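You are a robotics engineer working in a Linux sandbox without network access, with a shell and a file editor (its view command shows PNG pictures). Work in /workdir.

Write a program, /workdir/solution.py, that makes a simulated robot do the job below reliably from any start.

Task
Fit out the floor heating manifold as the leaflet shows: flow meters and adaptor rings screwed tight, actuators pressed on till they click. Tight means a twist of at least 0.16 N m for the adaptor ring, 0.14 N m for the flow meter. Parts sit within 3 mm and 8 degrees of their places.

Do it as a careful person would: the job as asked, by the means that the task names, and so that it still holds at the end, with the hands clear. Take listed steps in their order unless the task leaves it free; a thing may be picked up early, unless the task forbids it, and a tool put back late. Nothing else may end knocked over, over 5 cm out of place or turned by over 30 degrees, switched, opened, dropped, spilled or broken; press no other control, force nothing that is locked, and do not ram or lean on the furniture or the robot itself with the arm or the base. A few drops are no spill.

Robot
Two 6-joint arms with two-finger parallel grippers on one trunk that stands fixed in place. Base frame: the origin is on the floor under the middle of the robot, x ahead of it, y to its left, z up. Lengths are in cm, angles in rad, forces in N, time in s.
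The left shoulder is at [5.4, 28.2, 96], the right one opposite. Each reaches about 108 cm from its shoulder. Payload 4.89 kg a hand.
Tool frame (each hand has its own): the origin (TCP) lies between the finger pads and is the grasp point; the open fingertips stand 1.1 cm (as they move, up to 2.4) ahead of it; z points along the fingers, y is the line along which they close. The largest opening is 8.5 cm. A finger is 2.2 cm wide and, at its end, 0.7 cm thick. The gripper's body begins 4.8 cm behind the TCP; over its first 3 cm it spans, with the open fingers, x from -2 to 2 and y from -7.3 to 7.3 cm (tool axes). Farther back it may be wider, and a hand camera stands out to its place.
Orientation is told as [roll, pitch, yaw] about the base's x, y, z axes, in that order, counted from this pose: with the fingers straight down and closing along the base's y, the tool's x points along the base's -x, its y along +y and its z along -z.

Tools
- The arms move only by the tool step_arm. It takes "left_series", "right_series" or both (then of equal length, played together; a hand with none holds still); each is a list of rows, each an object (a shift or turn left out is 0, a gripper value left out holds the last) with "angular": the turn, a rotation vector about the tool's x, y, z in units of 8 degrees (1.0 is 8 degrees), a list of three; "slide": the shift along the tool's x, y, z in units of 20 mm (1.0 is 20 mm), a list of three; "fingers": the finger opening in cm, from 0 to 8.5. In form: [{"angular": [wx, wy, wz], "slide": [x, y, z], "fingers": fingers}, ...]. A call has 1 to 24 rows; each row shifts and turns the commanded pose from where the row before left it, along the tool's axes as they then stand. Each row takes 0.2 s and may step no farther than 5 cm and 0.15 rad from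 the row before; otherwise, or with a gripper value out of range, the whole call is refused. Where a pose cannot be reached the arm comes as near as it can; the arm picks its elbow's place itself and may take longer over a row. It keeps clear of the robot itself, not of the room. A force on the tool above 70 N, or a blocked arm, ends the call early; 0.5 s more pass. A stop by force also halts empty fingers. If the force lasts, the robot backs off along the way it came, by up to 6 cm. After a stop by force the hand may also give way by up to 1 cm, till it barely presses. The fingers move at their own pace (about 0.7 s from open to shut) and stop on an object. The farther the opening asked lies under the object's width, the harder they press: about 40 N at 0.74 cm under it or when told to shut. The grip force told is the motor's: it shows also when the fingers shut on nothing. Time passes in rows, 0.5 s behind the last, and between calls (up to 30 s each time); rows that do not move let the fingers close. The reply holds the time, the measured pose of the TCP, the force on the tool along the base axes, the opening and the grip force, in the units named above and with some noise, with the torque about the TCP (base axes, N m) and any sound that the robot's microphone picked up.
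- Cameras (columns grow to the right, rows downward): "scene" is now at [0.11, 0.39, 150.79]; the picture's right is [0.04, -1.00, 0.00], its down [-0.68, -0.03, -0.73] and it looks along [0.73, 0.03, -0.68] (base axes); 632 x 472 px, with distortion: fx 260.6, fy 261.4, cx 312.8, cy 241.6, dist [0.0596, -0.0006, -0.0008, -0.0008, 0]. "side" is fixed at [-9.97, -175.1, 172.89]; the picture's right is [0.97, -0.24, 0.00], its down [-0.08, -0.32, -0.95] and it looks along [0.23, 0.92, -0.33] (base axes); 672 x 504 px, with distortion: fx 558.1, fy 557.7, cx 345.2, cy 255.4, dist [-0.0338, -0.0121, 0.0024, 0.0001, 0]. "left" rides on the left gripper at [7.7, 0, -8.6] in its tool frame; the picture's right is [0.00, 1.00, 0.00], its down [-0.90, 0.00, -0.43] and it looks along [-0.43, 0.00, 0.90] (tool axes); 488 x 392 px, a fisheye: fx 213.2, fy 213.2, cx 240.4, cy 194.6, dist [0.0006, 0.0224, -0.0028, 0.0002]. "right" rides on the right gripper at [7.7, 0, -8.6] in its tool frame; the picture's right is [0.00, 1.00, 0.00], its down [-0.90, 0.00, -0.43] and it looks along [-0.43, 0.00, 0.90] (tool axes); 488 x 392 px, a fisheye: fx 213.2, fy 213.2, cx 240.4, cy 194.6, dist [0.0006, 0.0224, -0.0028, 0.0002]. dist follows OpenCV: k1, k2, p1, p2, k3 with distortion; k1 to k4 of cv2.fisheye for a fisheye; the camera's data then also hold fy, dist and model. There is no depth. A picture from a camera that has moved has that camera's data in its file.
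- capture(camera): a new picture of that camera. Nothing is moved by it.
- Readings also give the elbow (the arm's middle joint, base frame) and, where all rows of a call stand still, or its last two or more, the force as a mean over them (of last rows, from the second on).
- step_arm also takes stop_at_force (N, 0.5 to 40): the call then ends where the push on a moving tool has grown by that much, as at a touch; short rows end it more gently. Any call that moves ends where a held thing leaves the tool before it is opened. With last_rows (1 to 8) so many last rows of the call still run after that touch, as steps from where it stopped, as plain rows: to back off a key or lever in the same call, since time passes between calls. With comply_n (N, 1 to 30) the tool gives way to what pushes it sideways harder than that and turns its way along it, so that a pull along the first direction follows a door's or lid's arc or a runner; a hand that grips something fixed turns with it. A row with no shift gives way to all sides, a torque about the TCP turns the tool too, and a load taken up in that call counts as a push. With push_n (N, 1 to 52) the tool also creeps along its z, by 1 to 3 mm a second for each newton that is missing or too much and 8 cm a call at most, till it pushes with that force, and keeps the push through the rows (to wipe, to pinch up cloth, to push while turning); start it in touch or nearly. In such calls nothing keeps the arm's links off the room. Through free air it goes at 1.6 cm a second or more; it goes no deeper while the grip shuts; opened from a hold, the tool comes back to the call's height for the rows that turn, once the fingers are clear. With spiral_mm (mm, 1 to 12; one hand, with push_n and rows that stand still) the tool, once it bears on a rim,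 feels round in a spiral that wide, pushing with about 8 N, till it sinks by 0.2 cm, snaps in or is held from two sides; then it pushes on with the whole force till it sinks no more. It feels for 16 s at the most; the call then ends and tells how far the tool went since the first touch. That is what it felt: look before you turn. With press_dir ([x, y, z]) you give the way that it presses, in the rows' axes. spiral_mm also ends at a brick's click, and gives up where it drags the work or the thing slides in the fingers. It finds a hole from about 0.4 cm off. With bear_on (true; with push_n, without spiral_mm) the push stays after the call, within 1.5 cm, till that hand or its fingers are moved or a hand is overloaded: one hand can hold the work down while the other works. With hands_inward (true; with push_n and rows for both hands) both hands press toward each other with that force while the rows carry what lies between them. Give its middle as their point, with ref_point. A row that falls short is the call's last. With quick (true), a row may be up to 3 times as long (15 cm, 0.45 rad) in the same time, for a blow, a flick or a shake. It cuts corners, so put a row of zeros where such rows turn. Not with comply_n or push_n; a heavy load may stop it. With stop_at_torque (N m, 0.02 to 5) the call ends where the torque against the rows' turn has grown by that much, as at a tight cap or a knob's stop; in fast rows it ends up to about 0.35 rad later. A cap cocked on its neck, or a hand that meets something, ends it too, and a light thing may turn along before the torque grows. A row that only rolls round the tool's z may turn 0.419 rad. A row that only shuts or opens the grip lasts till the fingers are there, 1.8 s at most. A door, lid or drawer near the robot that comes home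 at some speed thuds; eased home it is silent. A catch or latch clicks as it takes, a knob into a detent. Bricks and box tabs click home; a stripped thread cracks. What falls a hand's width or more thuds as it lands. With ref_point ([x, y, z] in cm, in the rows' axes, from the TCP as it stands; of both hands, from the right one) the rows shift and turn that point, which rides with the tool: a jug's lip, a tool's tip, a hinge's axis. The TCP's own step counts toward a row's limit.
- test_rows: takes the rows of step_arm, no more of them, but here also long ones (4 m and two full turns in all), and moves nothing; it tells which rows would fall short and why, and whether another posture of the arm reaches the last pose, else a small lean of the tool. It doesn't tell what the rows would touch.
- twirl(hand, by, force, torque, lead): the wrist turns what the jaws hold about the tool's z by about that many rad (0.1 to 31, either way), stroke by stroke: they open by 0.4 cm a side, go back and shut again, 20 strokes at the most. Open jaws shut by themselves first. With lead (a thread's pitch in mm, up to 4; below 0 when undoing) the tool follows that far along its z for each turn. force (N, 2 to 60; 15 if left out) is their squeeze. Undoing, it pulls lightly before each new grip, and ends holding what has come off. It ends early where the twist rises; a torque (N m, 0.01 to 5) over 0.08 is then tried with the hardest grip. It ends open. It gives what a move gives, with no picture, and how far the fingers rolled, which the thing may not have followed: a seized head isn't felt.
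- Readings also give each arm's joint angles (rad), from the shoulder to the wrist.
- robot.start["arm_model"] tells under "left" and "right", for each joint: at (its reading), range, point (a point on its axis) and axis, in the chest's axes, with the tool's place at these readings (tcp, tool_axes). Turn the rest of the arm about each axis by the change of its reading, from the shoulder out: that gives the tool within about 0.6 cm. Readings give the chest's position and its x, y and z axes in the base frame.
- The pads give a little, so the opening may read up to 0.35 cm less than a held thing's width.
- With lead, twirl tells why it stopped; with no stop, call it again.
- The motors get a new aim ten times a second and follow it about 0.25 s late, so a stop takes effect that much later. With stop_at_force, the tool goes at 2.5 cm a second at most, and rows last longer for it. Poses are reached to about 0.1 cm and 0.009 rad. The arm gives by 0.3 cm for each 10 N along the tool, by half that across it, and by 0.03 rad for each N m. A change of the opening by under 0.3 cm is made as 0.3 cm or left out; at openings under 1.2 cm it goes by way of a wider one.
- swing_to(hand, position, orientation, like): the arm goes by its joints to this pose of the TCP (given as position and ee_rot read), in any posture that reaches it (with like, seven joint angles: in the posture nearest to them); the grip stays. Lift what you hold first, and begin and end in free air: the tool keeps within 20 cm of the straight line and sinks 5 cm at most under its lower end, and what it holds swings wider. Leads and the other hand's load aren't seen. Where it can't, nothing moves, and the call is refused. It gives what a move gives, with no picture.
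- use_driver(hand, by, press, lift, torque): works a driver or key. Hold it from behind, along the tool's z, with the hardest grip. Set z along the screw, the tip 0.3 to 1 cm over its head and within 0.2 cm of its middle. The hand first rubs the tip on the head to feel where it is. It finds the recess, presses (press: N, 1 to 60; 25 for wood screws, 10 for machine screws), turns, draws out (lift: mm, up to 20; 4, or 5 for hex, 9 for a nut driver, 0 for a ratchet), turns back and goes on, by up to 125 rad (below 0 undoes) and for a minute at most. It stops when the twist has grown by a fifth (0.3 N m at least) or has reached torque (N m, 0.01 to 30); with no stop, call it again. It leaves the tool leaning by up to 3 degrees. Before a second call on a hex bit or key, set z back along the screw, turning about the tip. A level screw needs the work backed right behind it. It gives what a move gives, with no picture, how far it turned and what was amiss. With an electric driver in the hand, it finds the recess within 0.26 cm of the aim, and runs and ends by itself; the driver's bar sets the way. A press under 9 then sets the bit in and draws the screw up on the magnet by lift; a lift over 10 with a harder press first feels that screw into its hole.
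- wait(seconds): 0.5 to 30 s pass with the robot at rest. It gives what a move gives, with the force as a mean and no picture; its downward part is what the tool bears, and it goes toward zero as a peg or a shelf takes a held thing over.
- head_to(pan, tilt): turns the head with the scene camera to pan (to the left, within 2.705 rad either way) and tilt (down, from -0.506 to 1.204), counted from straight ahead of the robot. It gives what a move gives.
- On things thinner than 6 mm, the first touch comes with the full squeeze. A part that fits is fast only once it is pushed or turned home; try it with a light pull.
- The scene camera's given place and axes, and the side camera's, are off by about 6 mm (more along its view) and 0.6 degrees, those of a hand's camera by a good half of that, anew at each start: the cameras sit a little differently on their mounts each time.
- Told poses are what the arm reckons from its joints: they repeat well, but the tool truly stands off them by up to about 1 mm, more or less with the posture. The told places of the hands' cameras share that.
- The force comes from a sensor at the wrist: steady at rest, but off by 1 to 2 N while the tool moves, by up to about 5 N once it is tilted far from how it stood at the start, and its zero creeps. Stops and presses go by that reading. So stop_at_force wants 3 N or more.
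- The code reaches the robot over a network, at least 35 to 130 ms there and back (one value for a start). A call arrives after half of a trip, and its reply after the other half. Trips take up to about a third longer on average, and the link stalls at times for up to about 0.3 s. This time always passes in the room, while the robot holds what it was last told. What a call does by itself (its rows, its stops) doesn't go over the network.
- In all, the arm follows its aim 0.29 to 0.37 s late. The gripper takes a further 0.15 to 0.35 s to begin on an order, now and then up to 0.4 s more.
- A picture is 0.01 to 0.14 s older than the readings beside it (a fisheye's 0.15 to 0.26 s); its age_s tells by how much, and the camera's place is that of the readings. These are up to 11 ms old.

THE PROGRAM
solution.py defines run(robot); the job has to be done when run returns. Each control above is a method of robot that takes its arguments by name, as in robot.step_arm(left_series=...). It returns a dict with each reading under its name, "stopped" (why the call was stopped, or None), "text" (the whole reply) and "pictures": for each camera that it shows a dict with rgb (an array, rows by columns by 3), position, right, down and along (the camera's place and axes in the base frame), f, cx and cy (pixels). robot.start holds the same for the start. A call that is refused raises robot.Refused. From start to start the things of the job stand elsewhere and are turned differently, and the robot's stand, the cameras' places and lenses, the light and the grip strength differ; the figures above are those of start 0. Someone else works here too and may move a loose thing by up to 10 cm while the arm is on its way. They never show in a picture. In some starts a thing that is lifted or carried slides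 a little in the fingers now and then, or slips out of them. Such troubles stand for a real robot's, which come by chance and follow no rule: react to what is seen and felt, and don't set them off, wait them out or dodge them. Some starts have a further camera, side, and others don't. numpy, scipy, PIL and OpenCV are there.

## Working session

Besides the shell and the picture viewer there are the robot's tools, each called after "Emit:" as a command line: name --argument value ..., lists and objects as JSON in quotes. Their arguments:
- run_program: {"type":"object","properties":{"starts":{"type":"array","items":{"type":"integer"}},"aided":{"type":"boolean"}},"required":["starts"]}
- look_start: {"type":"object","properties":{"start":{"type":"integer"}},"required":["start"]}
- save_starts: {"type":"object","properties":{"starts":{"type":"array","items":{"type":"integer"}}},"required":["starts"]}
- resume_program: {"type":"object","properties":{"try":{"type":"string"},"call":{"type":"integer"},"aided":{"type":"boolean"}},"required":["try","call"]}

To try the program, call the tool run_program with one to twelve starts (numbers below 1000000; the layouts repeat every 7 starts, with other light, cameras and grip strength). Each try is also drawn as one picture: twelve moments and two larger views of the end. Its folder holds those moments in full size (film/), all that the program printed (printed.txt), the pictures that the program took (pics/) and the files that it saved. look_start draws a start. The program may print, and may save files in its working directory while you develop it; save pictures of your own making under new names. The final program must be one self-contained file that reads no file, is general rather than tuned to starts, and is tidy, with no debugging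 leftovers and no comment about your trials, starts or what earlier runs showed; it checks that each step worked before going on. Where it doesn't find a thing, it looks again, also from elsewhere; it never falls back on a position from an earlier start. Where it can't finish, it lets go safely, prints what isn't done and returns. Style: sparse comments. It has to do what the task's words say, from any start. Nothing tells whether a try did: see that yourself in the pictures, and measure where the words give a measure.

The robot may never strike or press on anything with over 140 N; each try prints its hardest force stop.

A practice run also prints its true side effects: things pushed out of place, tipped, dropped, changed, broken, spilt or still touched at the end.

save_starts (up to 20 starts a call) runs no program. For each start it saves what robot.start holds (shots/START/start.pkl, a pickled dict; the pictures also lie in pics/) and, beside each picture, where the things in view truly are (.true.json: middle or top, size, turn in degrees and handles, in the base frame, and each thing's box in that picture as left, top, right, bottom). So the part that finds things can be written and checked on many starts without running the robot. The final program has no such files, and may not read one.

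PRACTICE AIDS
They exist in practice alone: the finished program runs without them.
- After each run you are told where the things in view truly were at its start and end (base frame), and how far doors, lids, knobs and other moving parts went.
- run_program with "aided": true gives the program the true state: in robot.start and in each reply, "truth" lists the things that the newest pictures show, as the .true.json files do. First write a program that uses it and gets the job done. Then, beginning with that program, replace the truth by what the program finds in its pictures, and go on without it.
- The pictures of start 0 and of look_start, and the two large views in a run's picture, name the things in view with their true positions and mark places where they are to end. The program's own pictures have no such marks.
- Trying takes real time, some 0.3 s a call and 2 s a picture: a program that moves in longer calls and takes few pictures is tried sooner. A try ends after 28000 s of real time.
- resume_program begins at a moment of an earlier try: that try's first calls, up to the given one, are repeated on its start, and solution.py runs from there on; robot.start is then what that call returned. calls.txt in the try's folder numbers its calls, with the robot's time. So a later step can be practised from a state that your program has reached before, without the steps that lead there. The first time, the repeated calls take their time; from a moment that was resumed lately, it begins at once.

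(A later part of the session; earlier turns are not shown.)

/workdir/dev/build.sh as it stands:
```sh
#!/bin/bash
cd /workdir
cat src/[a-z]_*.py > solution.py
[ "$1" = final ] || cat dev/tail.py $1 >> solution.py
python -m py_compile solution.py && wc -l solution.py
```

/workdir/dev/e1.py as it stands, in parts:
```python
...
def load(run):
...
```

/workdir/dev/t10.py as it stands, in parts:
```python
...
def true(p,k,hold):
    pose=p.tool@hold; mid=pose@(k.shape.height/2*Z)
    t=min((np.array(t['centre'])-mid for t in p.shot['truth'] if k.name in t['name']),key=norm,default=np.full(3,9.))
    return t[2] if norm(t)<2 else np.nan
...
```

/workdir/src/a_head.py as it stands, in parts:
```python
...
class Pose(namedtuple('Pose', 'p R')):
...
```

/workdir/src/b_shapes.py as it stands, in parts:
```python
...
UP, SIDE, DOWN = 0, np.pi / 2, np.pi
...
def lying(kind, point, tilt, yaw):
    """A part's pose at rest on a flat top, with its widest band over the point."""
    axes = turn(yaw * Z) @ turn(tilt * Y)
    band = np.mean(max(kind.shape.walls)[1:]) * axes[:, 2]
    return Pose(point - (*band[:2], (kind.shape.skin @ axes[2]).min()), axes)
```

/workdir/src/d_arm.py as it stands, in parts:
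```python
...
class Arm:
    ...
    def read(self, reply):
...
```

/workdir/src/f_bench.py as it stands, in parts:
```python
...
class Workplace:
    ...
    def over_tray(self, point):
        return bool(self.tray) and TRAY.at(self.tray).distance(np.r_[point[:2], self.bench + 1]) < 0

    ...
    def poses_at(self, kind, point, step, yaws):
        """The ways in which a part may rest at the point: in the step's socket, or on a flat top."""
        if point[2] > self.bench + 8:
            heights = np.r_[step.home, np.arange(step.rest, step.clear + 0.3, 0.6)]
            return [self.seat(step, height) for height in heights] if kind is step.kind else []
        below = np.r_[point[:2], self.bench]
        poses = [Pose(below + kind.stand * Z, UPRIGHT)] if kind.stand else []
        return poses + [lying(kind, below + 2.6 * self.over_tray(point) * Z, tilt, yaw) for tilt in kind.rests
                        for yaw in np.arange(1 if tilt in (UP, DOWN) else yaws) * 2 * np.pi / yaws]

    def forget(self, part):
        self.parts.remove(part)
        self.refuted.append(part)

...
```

```bash
cd /workdir; cat src/g_job.py; cat dev/exp2.py; cat dev/lib.py
```

```text
# ---------------------------------------------------------------- the job

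def yaws_between(first, last, pace):
    return np.linspace(first, last, int(abs(last - first) / pace) + 2)[1:]


class Job(Workplace):
    ATTEMPTS = 6
    THREAD = 6 * np.pi
    TIGHT, FIRM = 0.2, 0.3

    def __init__(self, robot):
        super().__init__(robot)
        self.way = self.reached = None

    def arm_choice(self):
        return [(0.1 * (arm is not self.active), arm) for arm in self.arms]

    def source(self, part):
        height = part.pose.p[2] - self.bench
        in_hole = part.tilt < 0.5 and (height > 7 or (height < 2.3 and self.over_tray(part.pose.p)))
        return part, self.obstacles(part), not in_hole

    # -------- carrying

    def pick(self, plan):
        arm, part, kind = plan.arm, plan.part, plan.part.kind
        planned = part.pose.p
        tips = plan.pick[-1] @ (fingertip(kind.width) * Z)
        rise = max(self.bench + 9.5 - tips[2], 5) * Z
        self.use(arm)
        self.travel(arm, plan.pick[-1] + rise, 7)
        if not self.locate(part, [arm.look()]):
            if not self.locate(part, self.close_views(part.middle, part, arm, 2)):
                self.forget(part)
                raise Trouble(f'the {kind.name} is no longer where it was')
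            self.travel(arm, plan.pick[-1] + rise, 7)
        self.forget(part)
        self.way = way = [pose + (part.pose.p - planned) for pose in plan.pick]
        arm.move([way[-1] + rise], kind.width + PLAY, rest=4)
        arm.move(way[::-1], step=0.5, stop_at_force=6)
        note('at grip', arm.tool.p - way[0].p, arm.force)
        if arm.stopped and norm(arm.tool.p - way[0].p) > 0.25:
            raise Trouble(f'the fingers met something on their way to the {kind.name}')
        arm.grip(kind)
        self.refuted.remove(part)
        arm.load, arm.hold, arm.span = part, plan.hold, arm.gap
        arm.move(way[1:] + [way[-1] + 2.5 * Z], step=0.8, rest=0)

    def set_down(self, arm, way):
        if norm((arm.tool.p - way[-1].p)[:2]) > 1 and arm.tool.p[2] > way[-1].p[2] + 1:
            self.travel(arm, way[-1] + 4 * Z)
        self.way = way
        arm.move([*way[:0:-1], way[0] + -0.4 * Z], step=0.4, stop_at_force=4)
        self.back_out(arm)

    def back_out(self, arm):
        if arm.shut:
            arm.release()
        if self.way and arm.tool.p[2] < self.way[-1].p[2]:
            arm.move(self.way[-1:], step=0.8, rest=0)
        arm.rise(5)

    def let_go(self):
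        """Empties the working hand without dropping anything."""
        arm = self.active
        if arm:
            arm.span = None
            arm.play([{}] * 4)
            if arm.load and arm.gap > 0.5:
                arm.hold = arm.hold @ Pose(-2 * Z, UPRIGHT)
                self.set_down(arm, self.way)
            else:
                self.back_out(arm)

    def rearrange(self, parts, step):
        """Takes a part that lies badly to an open place, the right way up if one grip can do that."""
        kind = step.kind
        for tilt, part in product([t for t in kind.rests if t != DOWN], parts):
            goals = [lying(kind, spot, tilt, yaw) for spot in self.free_spots(part)
                     for yaw in ((np.pi, np.pi / 2, -np.pi / 2) if tilt else (0,))]
            plan = plan_carry(self.arm_choice(), side_grips(kind, part.tilt, tilt), [self.source(part)],
                              goals, self.obstacles(part))
            if plan:
                note('rearrange', part.tilt, tilt, plan.arm.side, plan.cost, np.arccos(-plan.pick[0].R[2, 2]), np.arccos(-plan.put[0].R[2, 2]), plan.put[0].p)
                self.pick(plan)
                self.set_down(plan.arm, plan.put)
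                self.admit([self.examine(Part(kind, plan.put[0] @ plan.hold).middle)], 0.6)
                return
        for part in parts:
            self.forget(part)
        raise Trouble(f'no {kind.name} can be got at')

    def bring(self, step):
        kind = step.kind
        for _ in range(4):
            parts = [part for part in self.parts if part.kind is kind and not part.step]
            if not parts:
                raise Trouble(f'no {kind.name} is to be seen')
            ready = [part for part in parts if part.tilt < 0.15 or UP not in kind.rests]
            sources = [self.source(part) for part in ready]
            grips = [(cost, grip) for cost, grip in socket_grips(kind)
                     if all(lean_and_height(kind, grip, part.tilt)[1] > 0.25 for part in ready)]
            plan = plan_carry(self.arm_choice(), grips, sources, [self.seat(step, step.rest)],
                              self.obstacles(socket=step.socket))
            if plan:
                note('plan', kind.name, plan.arm.side, plan.cost, 'tilt', np.arccos(-plan.hold.R[2, 2]), len(plan.pick))
                self.pick(plan)
                self.reached = step
                return self.put(step, plan)
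            self.rearrange(parts, step)
        raise Trouble(f'the {kind.name} does not come to lie well')

    def put(self, step, plan):
        arm, part, kind = plan.arm, plan.part, step.kind
        clear = (step.clear - step.rest + 0.4) * Z
        self.travel(arm, plan.put[0] + clear + 1.1 * Z)
        picture = arm.look()
        slide, agreement = slide_in_hand(picture, kind, arm.hold)
        note('hold', slide, agreement)
        if agreement < 0.4:
            raise Trouble(f'the {kind.name} has turned in the fingers')
        tool = plan.put[0] + self.sight_socket(step, picture) + -slide * Z
        arm.clicked = False
        arm.move([tool + clear, tool + -0.6 * Z], step=0.3, stop_at_force=8)
        note('put', arm.tool.p - tool.p, arm.force)
        if arm.tool.p[2] > tool.p[2] + 0.28:
            arm.push_down(12, 8, spiral_mm=4)
            note('spiral', arm.tool.p - tool.p, arm.force, arm.stopped)
        if arm.tool.p[2] > tool.p[2] + 0.4 + max(slide, 0):
            raise Trouble(f'the {kind.name} did not go in')
        arm.release()
        part.pose, part.step = self.seat(step, step.rest), step
        self.parts.append(part)
        arm.rise(5)
        return part

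    # -------- fastening

    def close_in(self, part):
        """Brings the open fingers round a seated part. Gives the arm, the span of yaws in which it
        can turn, and the tool's pose by yaw and by the part's height."""
        step = part.step
        arm, grip, low, high = plan_strokes(self.arm_choice(), part.kind, self.seat(step, step.home),
                                            self.obstacles(part, step.socket))
        note('strokes', arm.side, np.arccos(-grip.R[2, 2]), low, high)
        shift = np.zeros(3)

        def tool(yaw, height):
            return spun(self.seat(step, height), yaw) @ grip + shift

        self.use(arm)
        self.way = None
        self.travel(arm, tool((low + high) / 2, step.rest + 5), part.kind.width + PLAY)
        shift = self.sight_socket(step, arm.look())
        arm.move([tool((low + high) / 2, step.rest)], step=0.5, stop_at_force=6)
        if arm.stopped:
            raise Trouble(f'the fingers met something beside the {part.kind.name}')
        return arm, low, high, tool

    def screw(self, part):
        step, axis = part.step, part.pose.p
        arm, low, high, tool = self.close_in(part)
        yaw, turned, twists = (low + high) / 2, 0.0, [0]
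        for _ in range(int(2.5 * self.THREAD / (high - low)) + 2):
            height = np.interp(turned, (0, self.THREAD), (step.rest, step.home))
            arm.move([tool(y, height) for y in yaws_between(yaw, high, 0.146)], chained=True)
            e0, f0 = np.r_[arm.tool.p - arm.aim.p, 10 * rotation(arm.tool.R @ arm.aim.R.T)], arm.force
            idle = arm.twist(axis)
            arm.grip(part.kind)
            f1 = arm.force
            near_end = turned + high - low > self.THREAD - 1.5
            arm.move([tool(y, height - 0.4) for y in yaws_between(high, low, 0.07 if near_end else 0.146)],
                     chained=True, stop_at_torque=0.15)
            yaw = high + rotation(arm.tool.R @ tool(high, 0).R.T)[2]
            turned += high - yaw
            note('stroke', turned, e0, f1 - f0, arm.force - f0, arm.twist(axis) - idle, arm.gap)
            twists = [0] if arm.stopped else []
            while 0 < len(twists) < 12 and max(twists) < self.FIRM and yaw > low:
                yaw -= 0.05
                arm.move([tool(yaw, height - 0.2)], rest=3, chained=True)
                twists.append(arm.twist(axis) - idle)
            note('twists', twists) if twists else None
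            arm.fingers(part.kind.width + PLAY)
            if max(twists, default=0) > (self.TIGHT if len(twists) == 12 else self.FIRM):
                arm.rise(5)
                return
        raise Trouble(f'the {part.kind.name} does not get tight')

    def press(self, part):
        if any(arm.clicked for arm in self.arms):
            return
        top = part.pose @ ((part.kind.shape.height + fingertip(0)) * Z)
        arm = max(self.arms, key=lambda a: a.slack(Pose(top, FLIP)) + 5 * (a is self.active))
        tool = Pose(top, attitude(arm.heading(top), 0))
        self.use(arm)
        self.travel(arm, tool + 3 * Z, 0)
        arm.move([tool + self.sight_socket(part.step, arm.look()) + -0.6 * Z], step=0.3, stop_at_force=5)
        note('touch', arm.tool.p - tool.p, arm.force)
        for force in (34, 50):
            if not arm.clicked:
                arm.push_down(force, 12)
                note('press', arm.tool.p - tool.p, arm.force, arm.clicked)
        arm.rise(5)
        if not arm.clicked:
            self.tug(part)

    def tug(self, part):
        arm, low, high, tool = self.close_in(part)
        idle = arm.force[2]
        arm.grip(part.kind)
        arm.move([tool((low + high) / 2, part.step.rest + 0.35)], step=0.2, chained=True)
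        holds = arm.force[2] < idle - 3
        note('tug', arm.force[2] - idle)
        arm.move([tool((low + high) / 2, part.step.rest)], step=0.2, chained=True)
        self.back_out(arm)
        if not holds:
            raise Trouble(f'the {part.kind.name} has not clicked on')

    # -------- the whole

    def feel_for(self, part):
        self.forget(part)
        arm = self.close_in(part)[0]
        arm.grip(part.kind)
        self.back_out(arm)
        self.parts.append(self.refuted.pop())

    def fit(self, step):
        part = next((part for part in self.parts if part.step is step), None)
        if part:
            self.feel_for(part)
        else:
            part = self.bring(step)
        if step.kind in (METERS, RINGS):
            self.screw(part)
        elif step.kind is ACTUATORS:
            self.press(part)
        part.pose = self.seat(step, step.home)
        if not (self.shows_home(part, [self.active.look()])
                or self.shows_home(part, self.close_views(part.middle, part, self.active))):
            raise Trouble(f'the {step.kind.name} does not sit right')

    def recover(self, step):
        self.parts = [part for part in self.parts if part.step is not step]
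        self.look_again(step if self.reached is step else None)

    def insist(self, action, recover):
        for attempt in range(self.ATTEMPTS):
            try:
                if attempt:
                    self.let_go()
                    recover()
                return action(attempt)
            except (Trouble, self.robot.Refused) as trouble:
                note('TROUBLE', str(trouble))
                print(f'Trouble: {trouble}.')
        raise Trouble('the trouble does not go away')

    def run(self):
        to_do = list(STEPS)
        try:
            pictures = self.insist(lambda attempt: self.find_manifold((0, -4, 4)[attempt % 3]), list)
            self.take_stock(pictures)
            self.insist(lambda _: self.search(pictures), list)
            while to_do:
                for arm in self.arms:
                    arm.clicked = False
                self.insist(lambda _: self.fit(to_do[0]), lambda: self.recover(to_do[0]))
                to_do.pop(0)
        except Trouble:
            print('Not fitted: ' + ', '.join(step.kind.name for step in to_do) + '.')
            with suppress(Trouble, self.robot.Refused):
                self.let_go()
        with suppress(Trouble, self.robot.Refused):
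            self.use(None)


def run(robot):
    Job(robot).run()


# ---- forced drops (practice only)
import random as _random


class Job(Job):
    def put(self, step, plan):
        arm = plan.arm
        if id(step) not in self.dropped:
            self.dropped.add(id(step))
            share = self.rng.uniform(0.05, 1.0)
            play = arm.play

            def cut(rows, **k):
                arm.play = play
                play(rows[:max(1, int(share * (len(rows) - 2)))], **k)
                note('DROP', step.kind.name, share, arm.tool.p)
                self.robot.step_arm(**{f'{arm.side}_series': [{'fingers': min(8.5, arm.gap + 1.5)}, {}, {}]})
                play([{'fingers': 0}])
            arm.play = cut
        return super().put(step, plan)

    def examine(self, *a):
        score, part = super().examine(*a)
        if part:
            note('   ', _truth(part.kind, part.pose))
        return score, part

    def run(self):
        self.dropped = set()
        self.rng = _random.Random(int(self.robot.start['pictures']['scene']['rgb'].sum()))
        pictures = self.insist(lambda attempt: self.find_manifold((0, -4, 4)[attempt % 3]), list)
        self.take_stock(pictures)
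        self.insist(lambda _: self.search(pictures), list)
        self.ATTEMPTS = 4
        k = self.rng.randrange(3)
        for i in (k, 3 + k, 6, 7 + k, 10 + k, 13 + k, 16):
            step = STEPS[i]
            for arm in self.arms:
                arm.clicked = False
            try:
                self.insist(lambda _: self.fit(step), lambda: self.recover(step))
                print('ok', step.kind.name)
            except Trouble:
                print('FAILED', step.kind.name)
                self.let_go()
                if step.kind in (METERS, INSERTS, RINGS):
                    break
                self.parts.append(Part(step.kind, Pose(np.array([0., 0, 0]), UPRIGHT)))
                self.parts[-1].step = step
        self.use(None)
import glob, pickle, time, sys
from PIL import Image
for f in sorted(glob.glob('/workdir/src/[a-z]_*.py')): exec(compile(open(f).read(), f, 'exec'))
np.set_printoptions(suppress=True,linewidth=170,precision=2)
class FA:
    def __init__(s,c):
        s.offset=np.zeros(3); s.side=c['side']
        s.mount=Pose(c['p'],c['R']).inverse()@Pose(np.array(c['position']),np.array([c['right'],c['down'],c['along']]).T)
def pics(path):
    L=pickle.load(open(path,'rb')); A={}; out=[]
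    for c in L:
        a=A.setdefault(c['side'],FA(c)); a.reading=Pose(c['p'],c['R']); a.gap=c['gap']; out.append(Picture(a,c))
    return A,out
def survey(s): return pics(glob.glob('/workdir/runs/0[01][09]_start%d/log.pkl'%s)[0])
def sheet(ims, cols=4, path='/tmp/a.png', labels=None):
    h=max(i.shape[0] for i in ims); w=max(i.shape[1] for i in ims)
    rows=(len(ims)+cols-1)//cols
    W=np.zeros((rows*h,cols*w,3),np.uint8)
    for k,im in enumerate(ims):
        im=np.ascontiguousarray(im).copy()
        if labels is not None: cv2.putText(im,str(labels[k]),(3,14),0,0.45,(0,255,0),1)
        W[k//cols*h:k//cols*h+im.shape[0],k%cols*w:k%cols*w+im.shape[1]]=im
    Image.fromarray(W).save(path)
def over(pic,shape,pose,scenery=(),size=200):
    c=pose@(shape.height/2*Z); o=pic.pixels(c); r=max(14,(np.hypot(shape.radius,shape.height/2)+0.6)*213/norm(pic.camera.p-c)); S=size/2/r
    im=cv2.warpAffine(pic.shot['rgb'],np.array([[1/S,0,o[0]-r],[0,1/S,o[1]-r]]),(size,size),flags=cv2.INTER_CUBIC|cv2.WARP_INVERSE_MAP)
    for p in pic.edges(shape,pose,scenery)[1]: cv2.circle(im,tuple(np.round((p-o+r)*S).astype(int)),1,(0,255,255),-1)
    return im
KIND={k.name:k for k in [METERS,COLLARS,RED_DIAL,BLUE_DIAL,INSERTS,RINGS,ACTUATORS]}
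class LA:
    def __init__(s,c,last):
        s.side=c['side']; s.offset=last['offset']; s.mount=Pose(*last['mount']); s.reading=Pose(c['p'],c['R']); s.gap=c['gap']
def runpics(name,idx=None):
    L=pickle.load(open('/workdir/runs/%s/log.pkl'%name,'rb')); last={c['side']:c for c in L}
    return {i:Picture(LA(c,last[c['side']]),c) for i,c in enumerate(L) if idx is None or i in idx}
def state(pic):
    c=pic.shot; M=Pose(*c['manifold']); parts=[Part(KIND[n],Pose(*p)) for n,p,f,h in c['parts'] if not h]
    for q,r in zip(parts,[r for r in c['parts'] if not r[3]]): q.step=r[2]
    return M,parts
def scen(pic,*without):
    M,parts=state(pic); c=pic.shot
    return [s.at(M) for s in MANIFOLD]+([TRAY.at(Pose(*c['tray']))] if c['tray'] else [])+[s for q in parts if all(norm(q.pose.p-w)>0.5 for w in without) for s in q.solids]
def crop(pic,c,r,size=200):
    o=pic.pixels(c); r=r*213/norm(pic.camera.p-c); S=size/2/r
    return cv2.warpAffine(pic.shot['rgb'],np.array([[1/S,0,o[0]-r],[0,1/S,o[1]-r]]),(size,size),flags=cv2.INTER_CUBIC|cv2.WARP_INVERSE_MAP)
```

```bash
cd /workdir; ls runs | tail -30 | tr '\n' ' '; ls shots | tr '\n' ' '; python - <<'E'
import json,glob,numpy as np
P={}
for f in sorted(glob.glob('shots/*/pics/*scene*.true.json')+glob.glob('shots/*/*scene*.true.json')):
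    d=json.load(open(f))
    ts=d if isinstance(d,list) else d.get('things',d)
    for t in ts:
        P.setdefault(t['name'].rstrip('0123456789 '),[]).append(t.get('centre') or t.get('top'))
for k,v in P.items():
    v=np.array(v); print(k,len(v),v.min(0),v.max(0))
E
```

```text
010_start8 010_start9 011_start0 011_start1 011_start3 011_start4 012_start12 012_start13 012_start14 012_start15 012_start16 012_start17 012_start18 012_start19 013_start0 013_start1 013_start4 013_start5 014_start10 014_start12 014_start13 014_start15 014_start16 014_start17 014_start18 014_start7 015_start20 015_start21 015_start22 015_start23 0 1 10 11 12 13 2 3 4 5 6 7 8 9 valve insert 39 [64.1 -3.2 75.5] [82.4 49.5 75.5]
locking collar 42 [ 64.7 -59.3  75.1] [84.7 -4.  75.1]
red thermometer 14 [ 79.5 -47.8  76.2] [ 92.7 -22.1  76.2]
blue thermometer 14 [ 81.1 -41.1  76.2] [ 94.4 -15.2  76.2]
adaptor ring 42 [67.2  7.5 74.9] [87.4 51.1 74.9]
zone actuator 42 [83.6  1.2 76.6] [100.1  46.6  76.6]
flow meter 31 [ 85.7 -47.9  78.8] [100.  -14.5  78.8]
```

```bash
cd /workdir; grep -l "left the tool\|slipped" runs/0*/notes.txt runs/0*/printed.txt 2>/dev/null | head -40; ls runs/014_start7; du -sh runs
```

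```text
runs/011_start3/notes.txt
runs/012_start16/notes.txt
runs/012_start17/notes.txt
runs/015_start20/notes.txt
runs/015_start21/notes.txt
runs/015_start22/notes.txt
runs/015_start23/notes.txt
runs/004_start0/printed.txt
runs/011_start0/printed.txt
runs/011_start3/printed.txt
runs/015_start20/printed.txt
runs/015_start21/printed.txt
runs/015_start22/printed.txt
runs/015_start23/printed.txt
calls.txt
film
film.png
log.pkl
notes.txt
pics
printed.txt
solution.py
3.7G	runs
```

```bash
cd /workdir; python - <<'E'
import re
p='src/f_bench.py'; s=open(p).read()
old=s[s.index("        below = np.r_[point[:2], self.bench]\n"):s.index("    def forget(self, part):")]
new='''        below = np.r_[point[:2], self.bench]
        top = 2.6 * self.over_tray(point)
        poses = [Pose(below + height * Z, UPRIGHT) for height in (kind.stand, top) if kind.stand and top]
        return poses + [lying(kind, below + top * Z, tilt, yaw) for tilt in kind.rests
                        for yaw in np.arange(1 if tilt in (UP, DOWN) else yaws) * 2 * np.pi / yaws]

'''
print(old)
E
sed -n 1,60p runs/014_start16/notes.txt | cut -c1-170
```

```text
        below = np.r_[point[:2], self.bench]
        poses = [Pose(below + kind.stand * Z, UPRIGHT)] if kind.stand else []
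        return poses + [lying(kind, below + 2.6 * self.over_tray(point) * Z, tilt, yaw) for tilt in kind.rests
                        for yaw in np.arange(1 if tilt in (UP, DOWN) else yaws) * 2 * np.pi / yaws]


  16.1 #16 p9 manifold 0.67 [79.2 -2.  74. ]
  39.0 #28 p15 calibrated left [79.51 -1.53 73.92] 0.8 [ 7.66  0.03 -8.2 ]
  64.7 #41 p21 calibrated right [79.48 -1.56 73.82] 0.8 [ 7.37 -0.31 -8.89]
  64.7 #41 p21 found red thermometer [ 88.9  -35.    74.52] 1.09
  64.7 #41 p21 found blue thermometer [ 86.5  -28.5   74.52] 1.03
  64.7 #41 p21 found actuator [86.7  41.4  73.92] 1.29
  64.7 #41 p21 found actuator [86.5  29.8  73.92] 1.25
  64.7 #41 p21 found valve insert [72.8  25.3  73.92] 1.23
  64.7 #41 p21 found valve insert [73.5  13.   73.92] 1.22
  64.7 #41 p21 found adaptor ring [70.8  40.4  73.92] 1.18
  64.7 #41 p21 found adaptor ring [67.1  16.3  73.92] 1.13
  64.7 #41 p21 found adaptor ring [79.7  36.4  73.92] 1.12
  64.7 #41 p21 found locking collar [ 77.   -21.7   73.92] 1.07
  64.7 #41 p21 found actuator [100.1   27.    73.92] 1.05
  64.7 #41 p21 found valve insert [73.8  33.   73.92] 1.05
  64.7 #41 p21 found locking collar [ 69.   -24.8   73.92] 1.04
  64.7 #41 p21 found locking collar [ 71.3  -13.7   73.92] 1.01
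  64.7 #41 p21 found flow meter [ 91.   -24.7   75.52] 0.97
  64.7 #41 p21 found flow meter [ 92.86 -29.84  75.52] 0.89
  64.7 #41 p21 found flow meter [ 94.7  -35.2   75.52] 0.86
  64.7 #41 p21 plan flow meter right 0.22 tilt 0.18 1.0
  79.5 #43 p22 locate flow meter 0.99 [0. 0. 0.]
  84.7 #45 p22 at grip [0.01 0.08 0.05] [-0.7  0.5  0.8]
  90.5 #49 p23 hold 0.0 0.55
  90.5 #49 p23 socket [ 0.01 -0.02] 0.83
  93.1 #50 p23     [reply] stopped in row 9 (right hand): the force on the tool changed by as much as was asked; the commanded pose now l 
  93.1 #50 p23 put [ 0.02  0.01 -0.02] [-0.4  0.8  0.4] TRUE [-0.05  0.04  0.1 ] tilt 0 yaw -50.0
  96.5 #52 p23 strokes right 0.21 -0.78 1.54
  98.7 #54 p24 socket [ 0.07 -0.01] 0.78
 110.6 #58 p24 stroke 2.32 [-0.08 -0.01 -0.07 -0.02 -0.02  0.01] [-0.6  0.2 -0.3] [ 0.1 -0.8  5.9] 0.05 2.48 TRUE [-0.02  0.03  0.48] tilt 0 yaw 177.0
 122.2 #62 p24 stroke 4.64 [-0.06 -0.01 -0.09 -0.02  0.01 -0.01] [-0.1  0.2  0.7] [ 0.7 -0.6  5.7] 0.05 2.45 TRUE [-0.02  0.03  0.48] tilt 0 yaw 44.0
 133.6 #66 p24 stroke 6.96 [-0.05 -0.01 -0.06 -0.02  0.02 -0.01] [-0.2 -0.2  0.8] [ 0.3 -1.1  5.8] 0.06 2.45 TRUE [-0.02  0.03  0.38] tilt 0 yaw -89.0
 145.8 #70 p24 stroke 9.28 [-0.1  -0.05 -0.01 -0.01  0.04  0.01] [ 1.4  0.2 -0.1] [-4.1 -2.3  6.9] 0.03 2.48 TRUE [-0.02  0.03  0.28] tilt 0 yaw 138.0
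 157.6 #74 p24 stroke 11.6 [-0.02 -0.02 -0.07 -0.02  0.02 -0.02] [-2.2  0.   0.1] [-0.2 -0.5  5.8] 0.07 2.48 TRUE [-0.02  0.03  0.28] tilt 0 yaw 5.0
 169.2 #78 p24 stroke 13.92 [-0.05 -0.02 -0.08 -0.02 -0.06 -0.01] [-0.3 -0.9 -0.1] [-3.8 -2.8  5.7] 0.06 2.48 TRUE [-0.02  0.03  0.18] tilt 0 yaw -128.0
 181.0 #82 p24 stroke 16.25 [-0.02 -0.02 -0.05 -0.02  0.03  0.  ] [-1.3 -0.4 -0.1] [-0.8 -0.8  5.2] 0.03 2.48 TRUE [-0.02  0.03  0.18] tilt 0 yaw 98.0
 197.0 #87 p24     [reply] stopped in row 11 (right hand): the torque grew by the amount asked; the commanded pose is now the measured on 
 197.0 #87 p24 stroke 18.56 [-0.08 -0.04 -0.05 -0.02 -0.02 -0.01] [-0.4 -0.1  0.2] [-0.7 -1.2  1.5] -0.05 2.48 TRUE [-0.02  0.03  0.08] tilt 0 yaw -34.0
 198.5 #88 p24 twists [0.   0.16]
 206.9 #92 p24     [reply] stopped in row 2 (right hand): the torque grew by the amount asked; the commanded pose is now the measured one 
 206.9 #92 p24 stroke 18.58 [ 0.   -0.   -0.    0.01 -0.    0.03] [-2.1 -0.8  0.4] [-1.1 -0.6  0.3] -0.16 2.48 TRUE [-0.02  0.03  0.08] tilt 0 yaw -38.0
 215.9 #98 p24 twists [0.   0.21 0.21 0.22 0.22 0.23 0.42]
 219.7 #101 p25 verify 0.05 1.2 TRUE [-0.02  0.03  0.08] tilt 0 yaw -50.0
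 219.7 #101 p25 plan flow meter right 0.31 tilt 0.24 1.0
 223.7 #103 p26 locate flow meter 0.93 [ 0.  -0.1  0. ]
 229.0 #105 p26 at grip [0.05 0.02 0.08] [-1.   0.9  0.8]
 235.6 #109 p27 hold -0.05 0.59
 235.6 #109 p27 socket [ 0.02 -0.01] 0.84
 238.1 #110 p27     [reply] stopped in row 9 (right hand): the force on the tool changed by as much as was asked; the commanded pose now l 
 238.1 #110 p27 put [ 0.06  0.02 -0.  ] [-0.3  0.7  0.4] TRUE [-0.1   0.01  0.03] tilt 0 yaw -20.0
 241.5 #112 p27 strokes left 0.35 -1.35 0.25
 250.5 #115 p28 socket [ 0.04 -0.01] 0.81
 260.6 #119 p28 stroke 1.59 [ 0.05  0.    0.01 -0.02  0.01  0.01] [-0.5  0.9  0.1] [-3.4 -1.3  6.8] 0.0 2.48 TRUE [-0.01  0.03  0.48] tilt 0 yaw -112.0
 270.4 #123 p28 stroke 3.19 [ 0.02 -0.02  0.04  0.02  0.03  0.02] [-0.1  0.1  0.3] [-2.5 -1.8  7.5] -0.04 2.48 TRUE [-0.01  0.03  0.48] tilt 0 yaw 156.0
 280.0 #127 p28 stroke 4.78 [-0.   -0.04  0.02  0.    0.01  0.02] [0.  1.2 0.2] [-3.3 -0.6  7.6] -0.01 2.48 TRUE [-0.01  0.03  0.48] tilt 0 yaw 64.0
 289.8 #131 p28 stroke 6.38 [ 0.05 -0.01 -0.01 -0.03  0.03  0.06] [-0.5  1.2  0.5] [-2.4 -1.6  6.7] -0.02 2.48 TRUE [-0.01  0.03  0.38] tilt 0 yaw -28.0
 299.6 #135 p28 stroke 7.97 [ 0.04  0.02 -0.02 -0.02  0.    0.03] [-0.1  0.8  0.3] [-2.6 -1.1  7.2] -0.03 2.48 TRUE [-0.01  0.03  0.38] tilt 0 yaw -120.0
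 309.2 #139 p28 stroke 9.57 [ 0.06  0.   -0.01 -0.05  0.03 -0.02] [-0.6  0.9  0.2] [-1.5 -2.1  5.6] 0.02 2.45 TRUE [-0.01  0.03  0.28] tilt 0 yaw 148.0
 319.0 #143 p28 stroke 11.16 [ 0.08  0.02  0.01 -0.   -0.04  0.05] [-0.3  0.9  0.5] [-3.8 -0.8  6.6] -0.01 2.45 TRUE [-0.01  0.03  0.28] tilt 0 yaw 57.0
 328.9 #147 p28 stroke 12.76 [ 0.05  0.03  0.01 -0.05  0.04  0.02] [-0.1 -0.1  0.1] [-3.1 -1.3  5.4] -0.05 2.48 TRUE [-0.01  0.03  0.28] tilt 0 yaw -35.0
```

```bash
cd /workdir; python - <<'E'
p='src/f_bench.py'; s=open(p).read()
old=s[s.index("        below = np.r_[point[:2], self.bench]\n"):s.index("    def forget(self, part):")]
new='''        below, top = np.r_[point[:2], self.bench], 2.6 * self.over_tray(point)
        poses = [Pose(below + height * Z, UPRIGHT) for height in (kind.stand, top) if kind.stand]
        return poses + [lying(kind, below + top * Z, tilt, yaw) for tilt in kind.rests
                        for yaw in np.arange(1 if tilt in (UP, DOWN) else yaws) * 2 * np.pi / yaws]

'''
s=s.replace(old,new); open(p,'w').write(s)
E
dev/build.sh; ls runs/014_start16/film | head -20; python - <<'E'
from PIL import Image
im=Image.open('/workdir/runs/014_start16/film.png'); print(im.size)
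E
```

```text
1526 solution.py
00_0s.png
01_39s.png
02_96s.png
03_146s.png
04_216s.png
05_339s.png
06_470s.png
07_716s.png
08_845s.png
09_997s.png
10_1229s.png
11_1389s.png
(1280, 1000)
```

View /workdir/runs/014_start16/film.png

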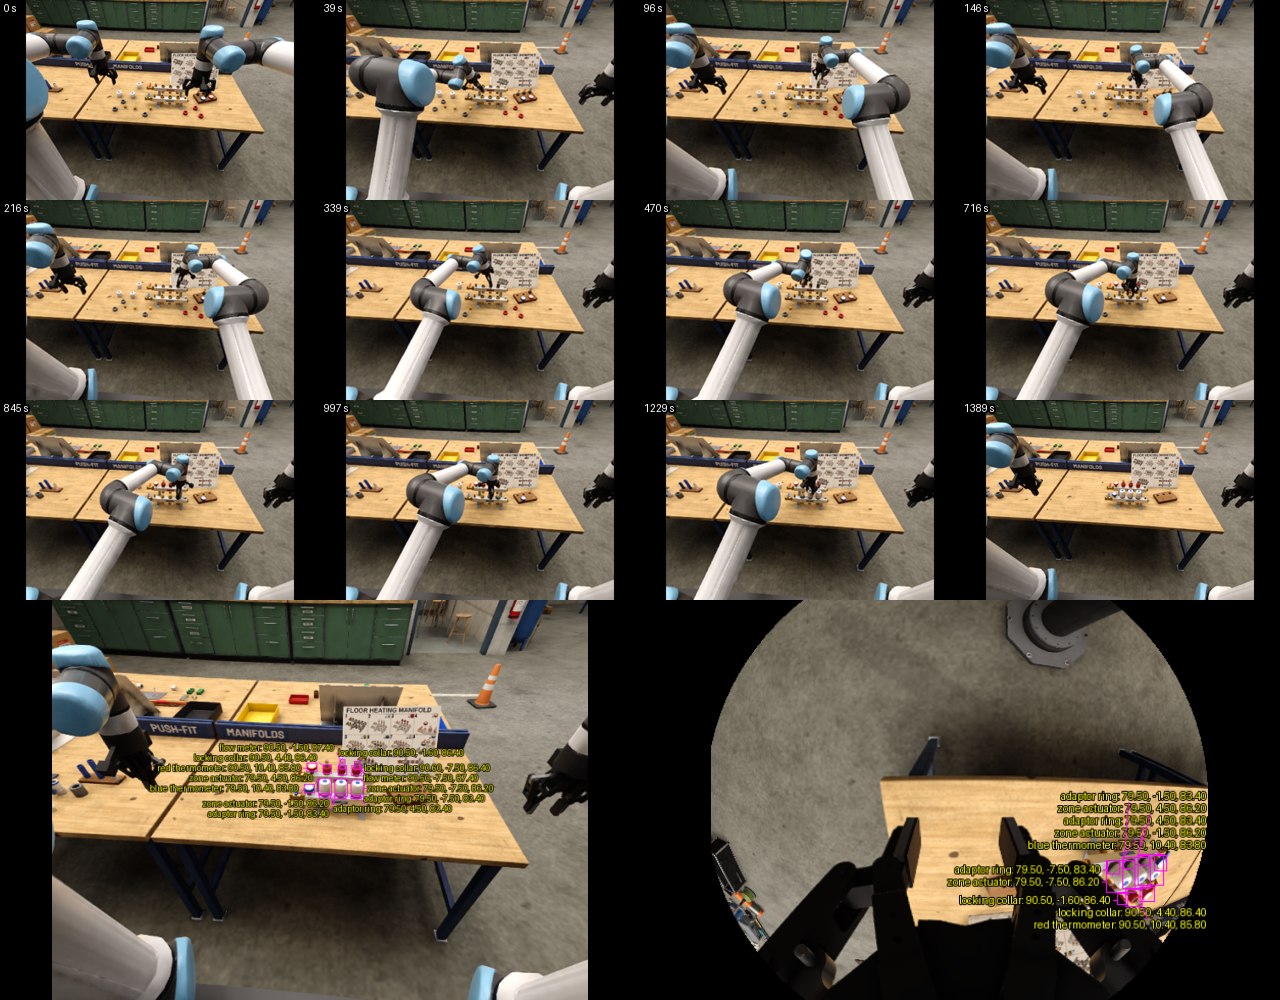

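View /workdir/start0/pics/000_scene.png

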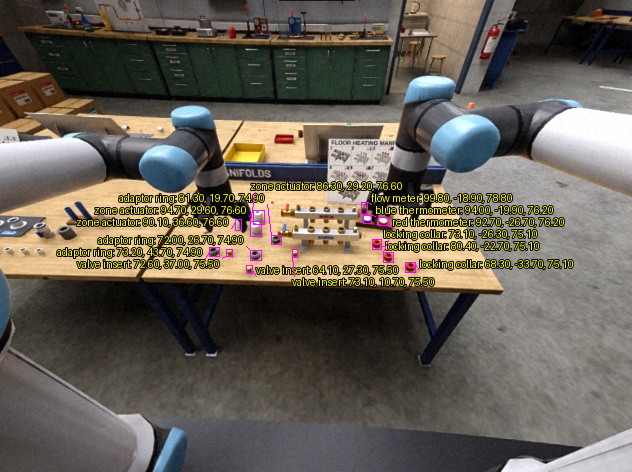

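```bash
cd /workdir; ls runs | head -12 | tr '\n' ' '; ls runs/001_start0 runs/001_start0/pics runs/002_start0/pics 2>/dev/null | head -60 | tr '\n' ' '; ls /tmp/*.png
```

```text
002_start0 003_start0 004_start0 005_start0 006_start0 007_start0 008_start0 009_start1 009_start2 009_start3 009_start4 010_start0 runs/002_start0/pics: 000_left.json 000_left.png 000_right.json 000_right.png 000_scene.json 000_scene.png 000_side.json 000_side.png 005_right.json 005_right.png 008_right.json 008_right.png 012_right.json 012_right.png 015_right.json 015_right.png 018_right.json 018_right.png 022_right.json 022_right.png 025_right.json 025_right.png 029_right.json 029_right.png 032_right.json 032_right.png 036_right.json 036_right.png 039_right.json 039_right.png 043_right.json 043_right.png /tmp/a.png
/tmp/all.png
/tmp/b.png
/tmp/l3.png
/tmp/l7.png
/tmp/l9.png
/tmp/s0.png
/tmp/s1.png
/tmp/s2.png
/tmp/s3.png
/tmp/s4.png
/tmp/s5.png
/tmp/s6.png
/tmp/s7.png
```

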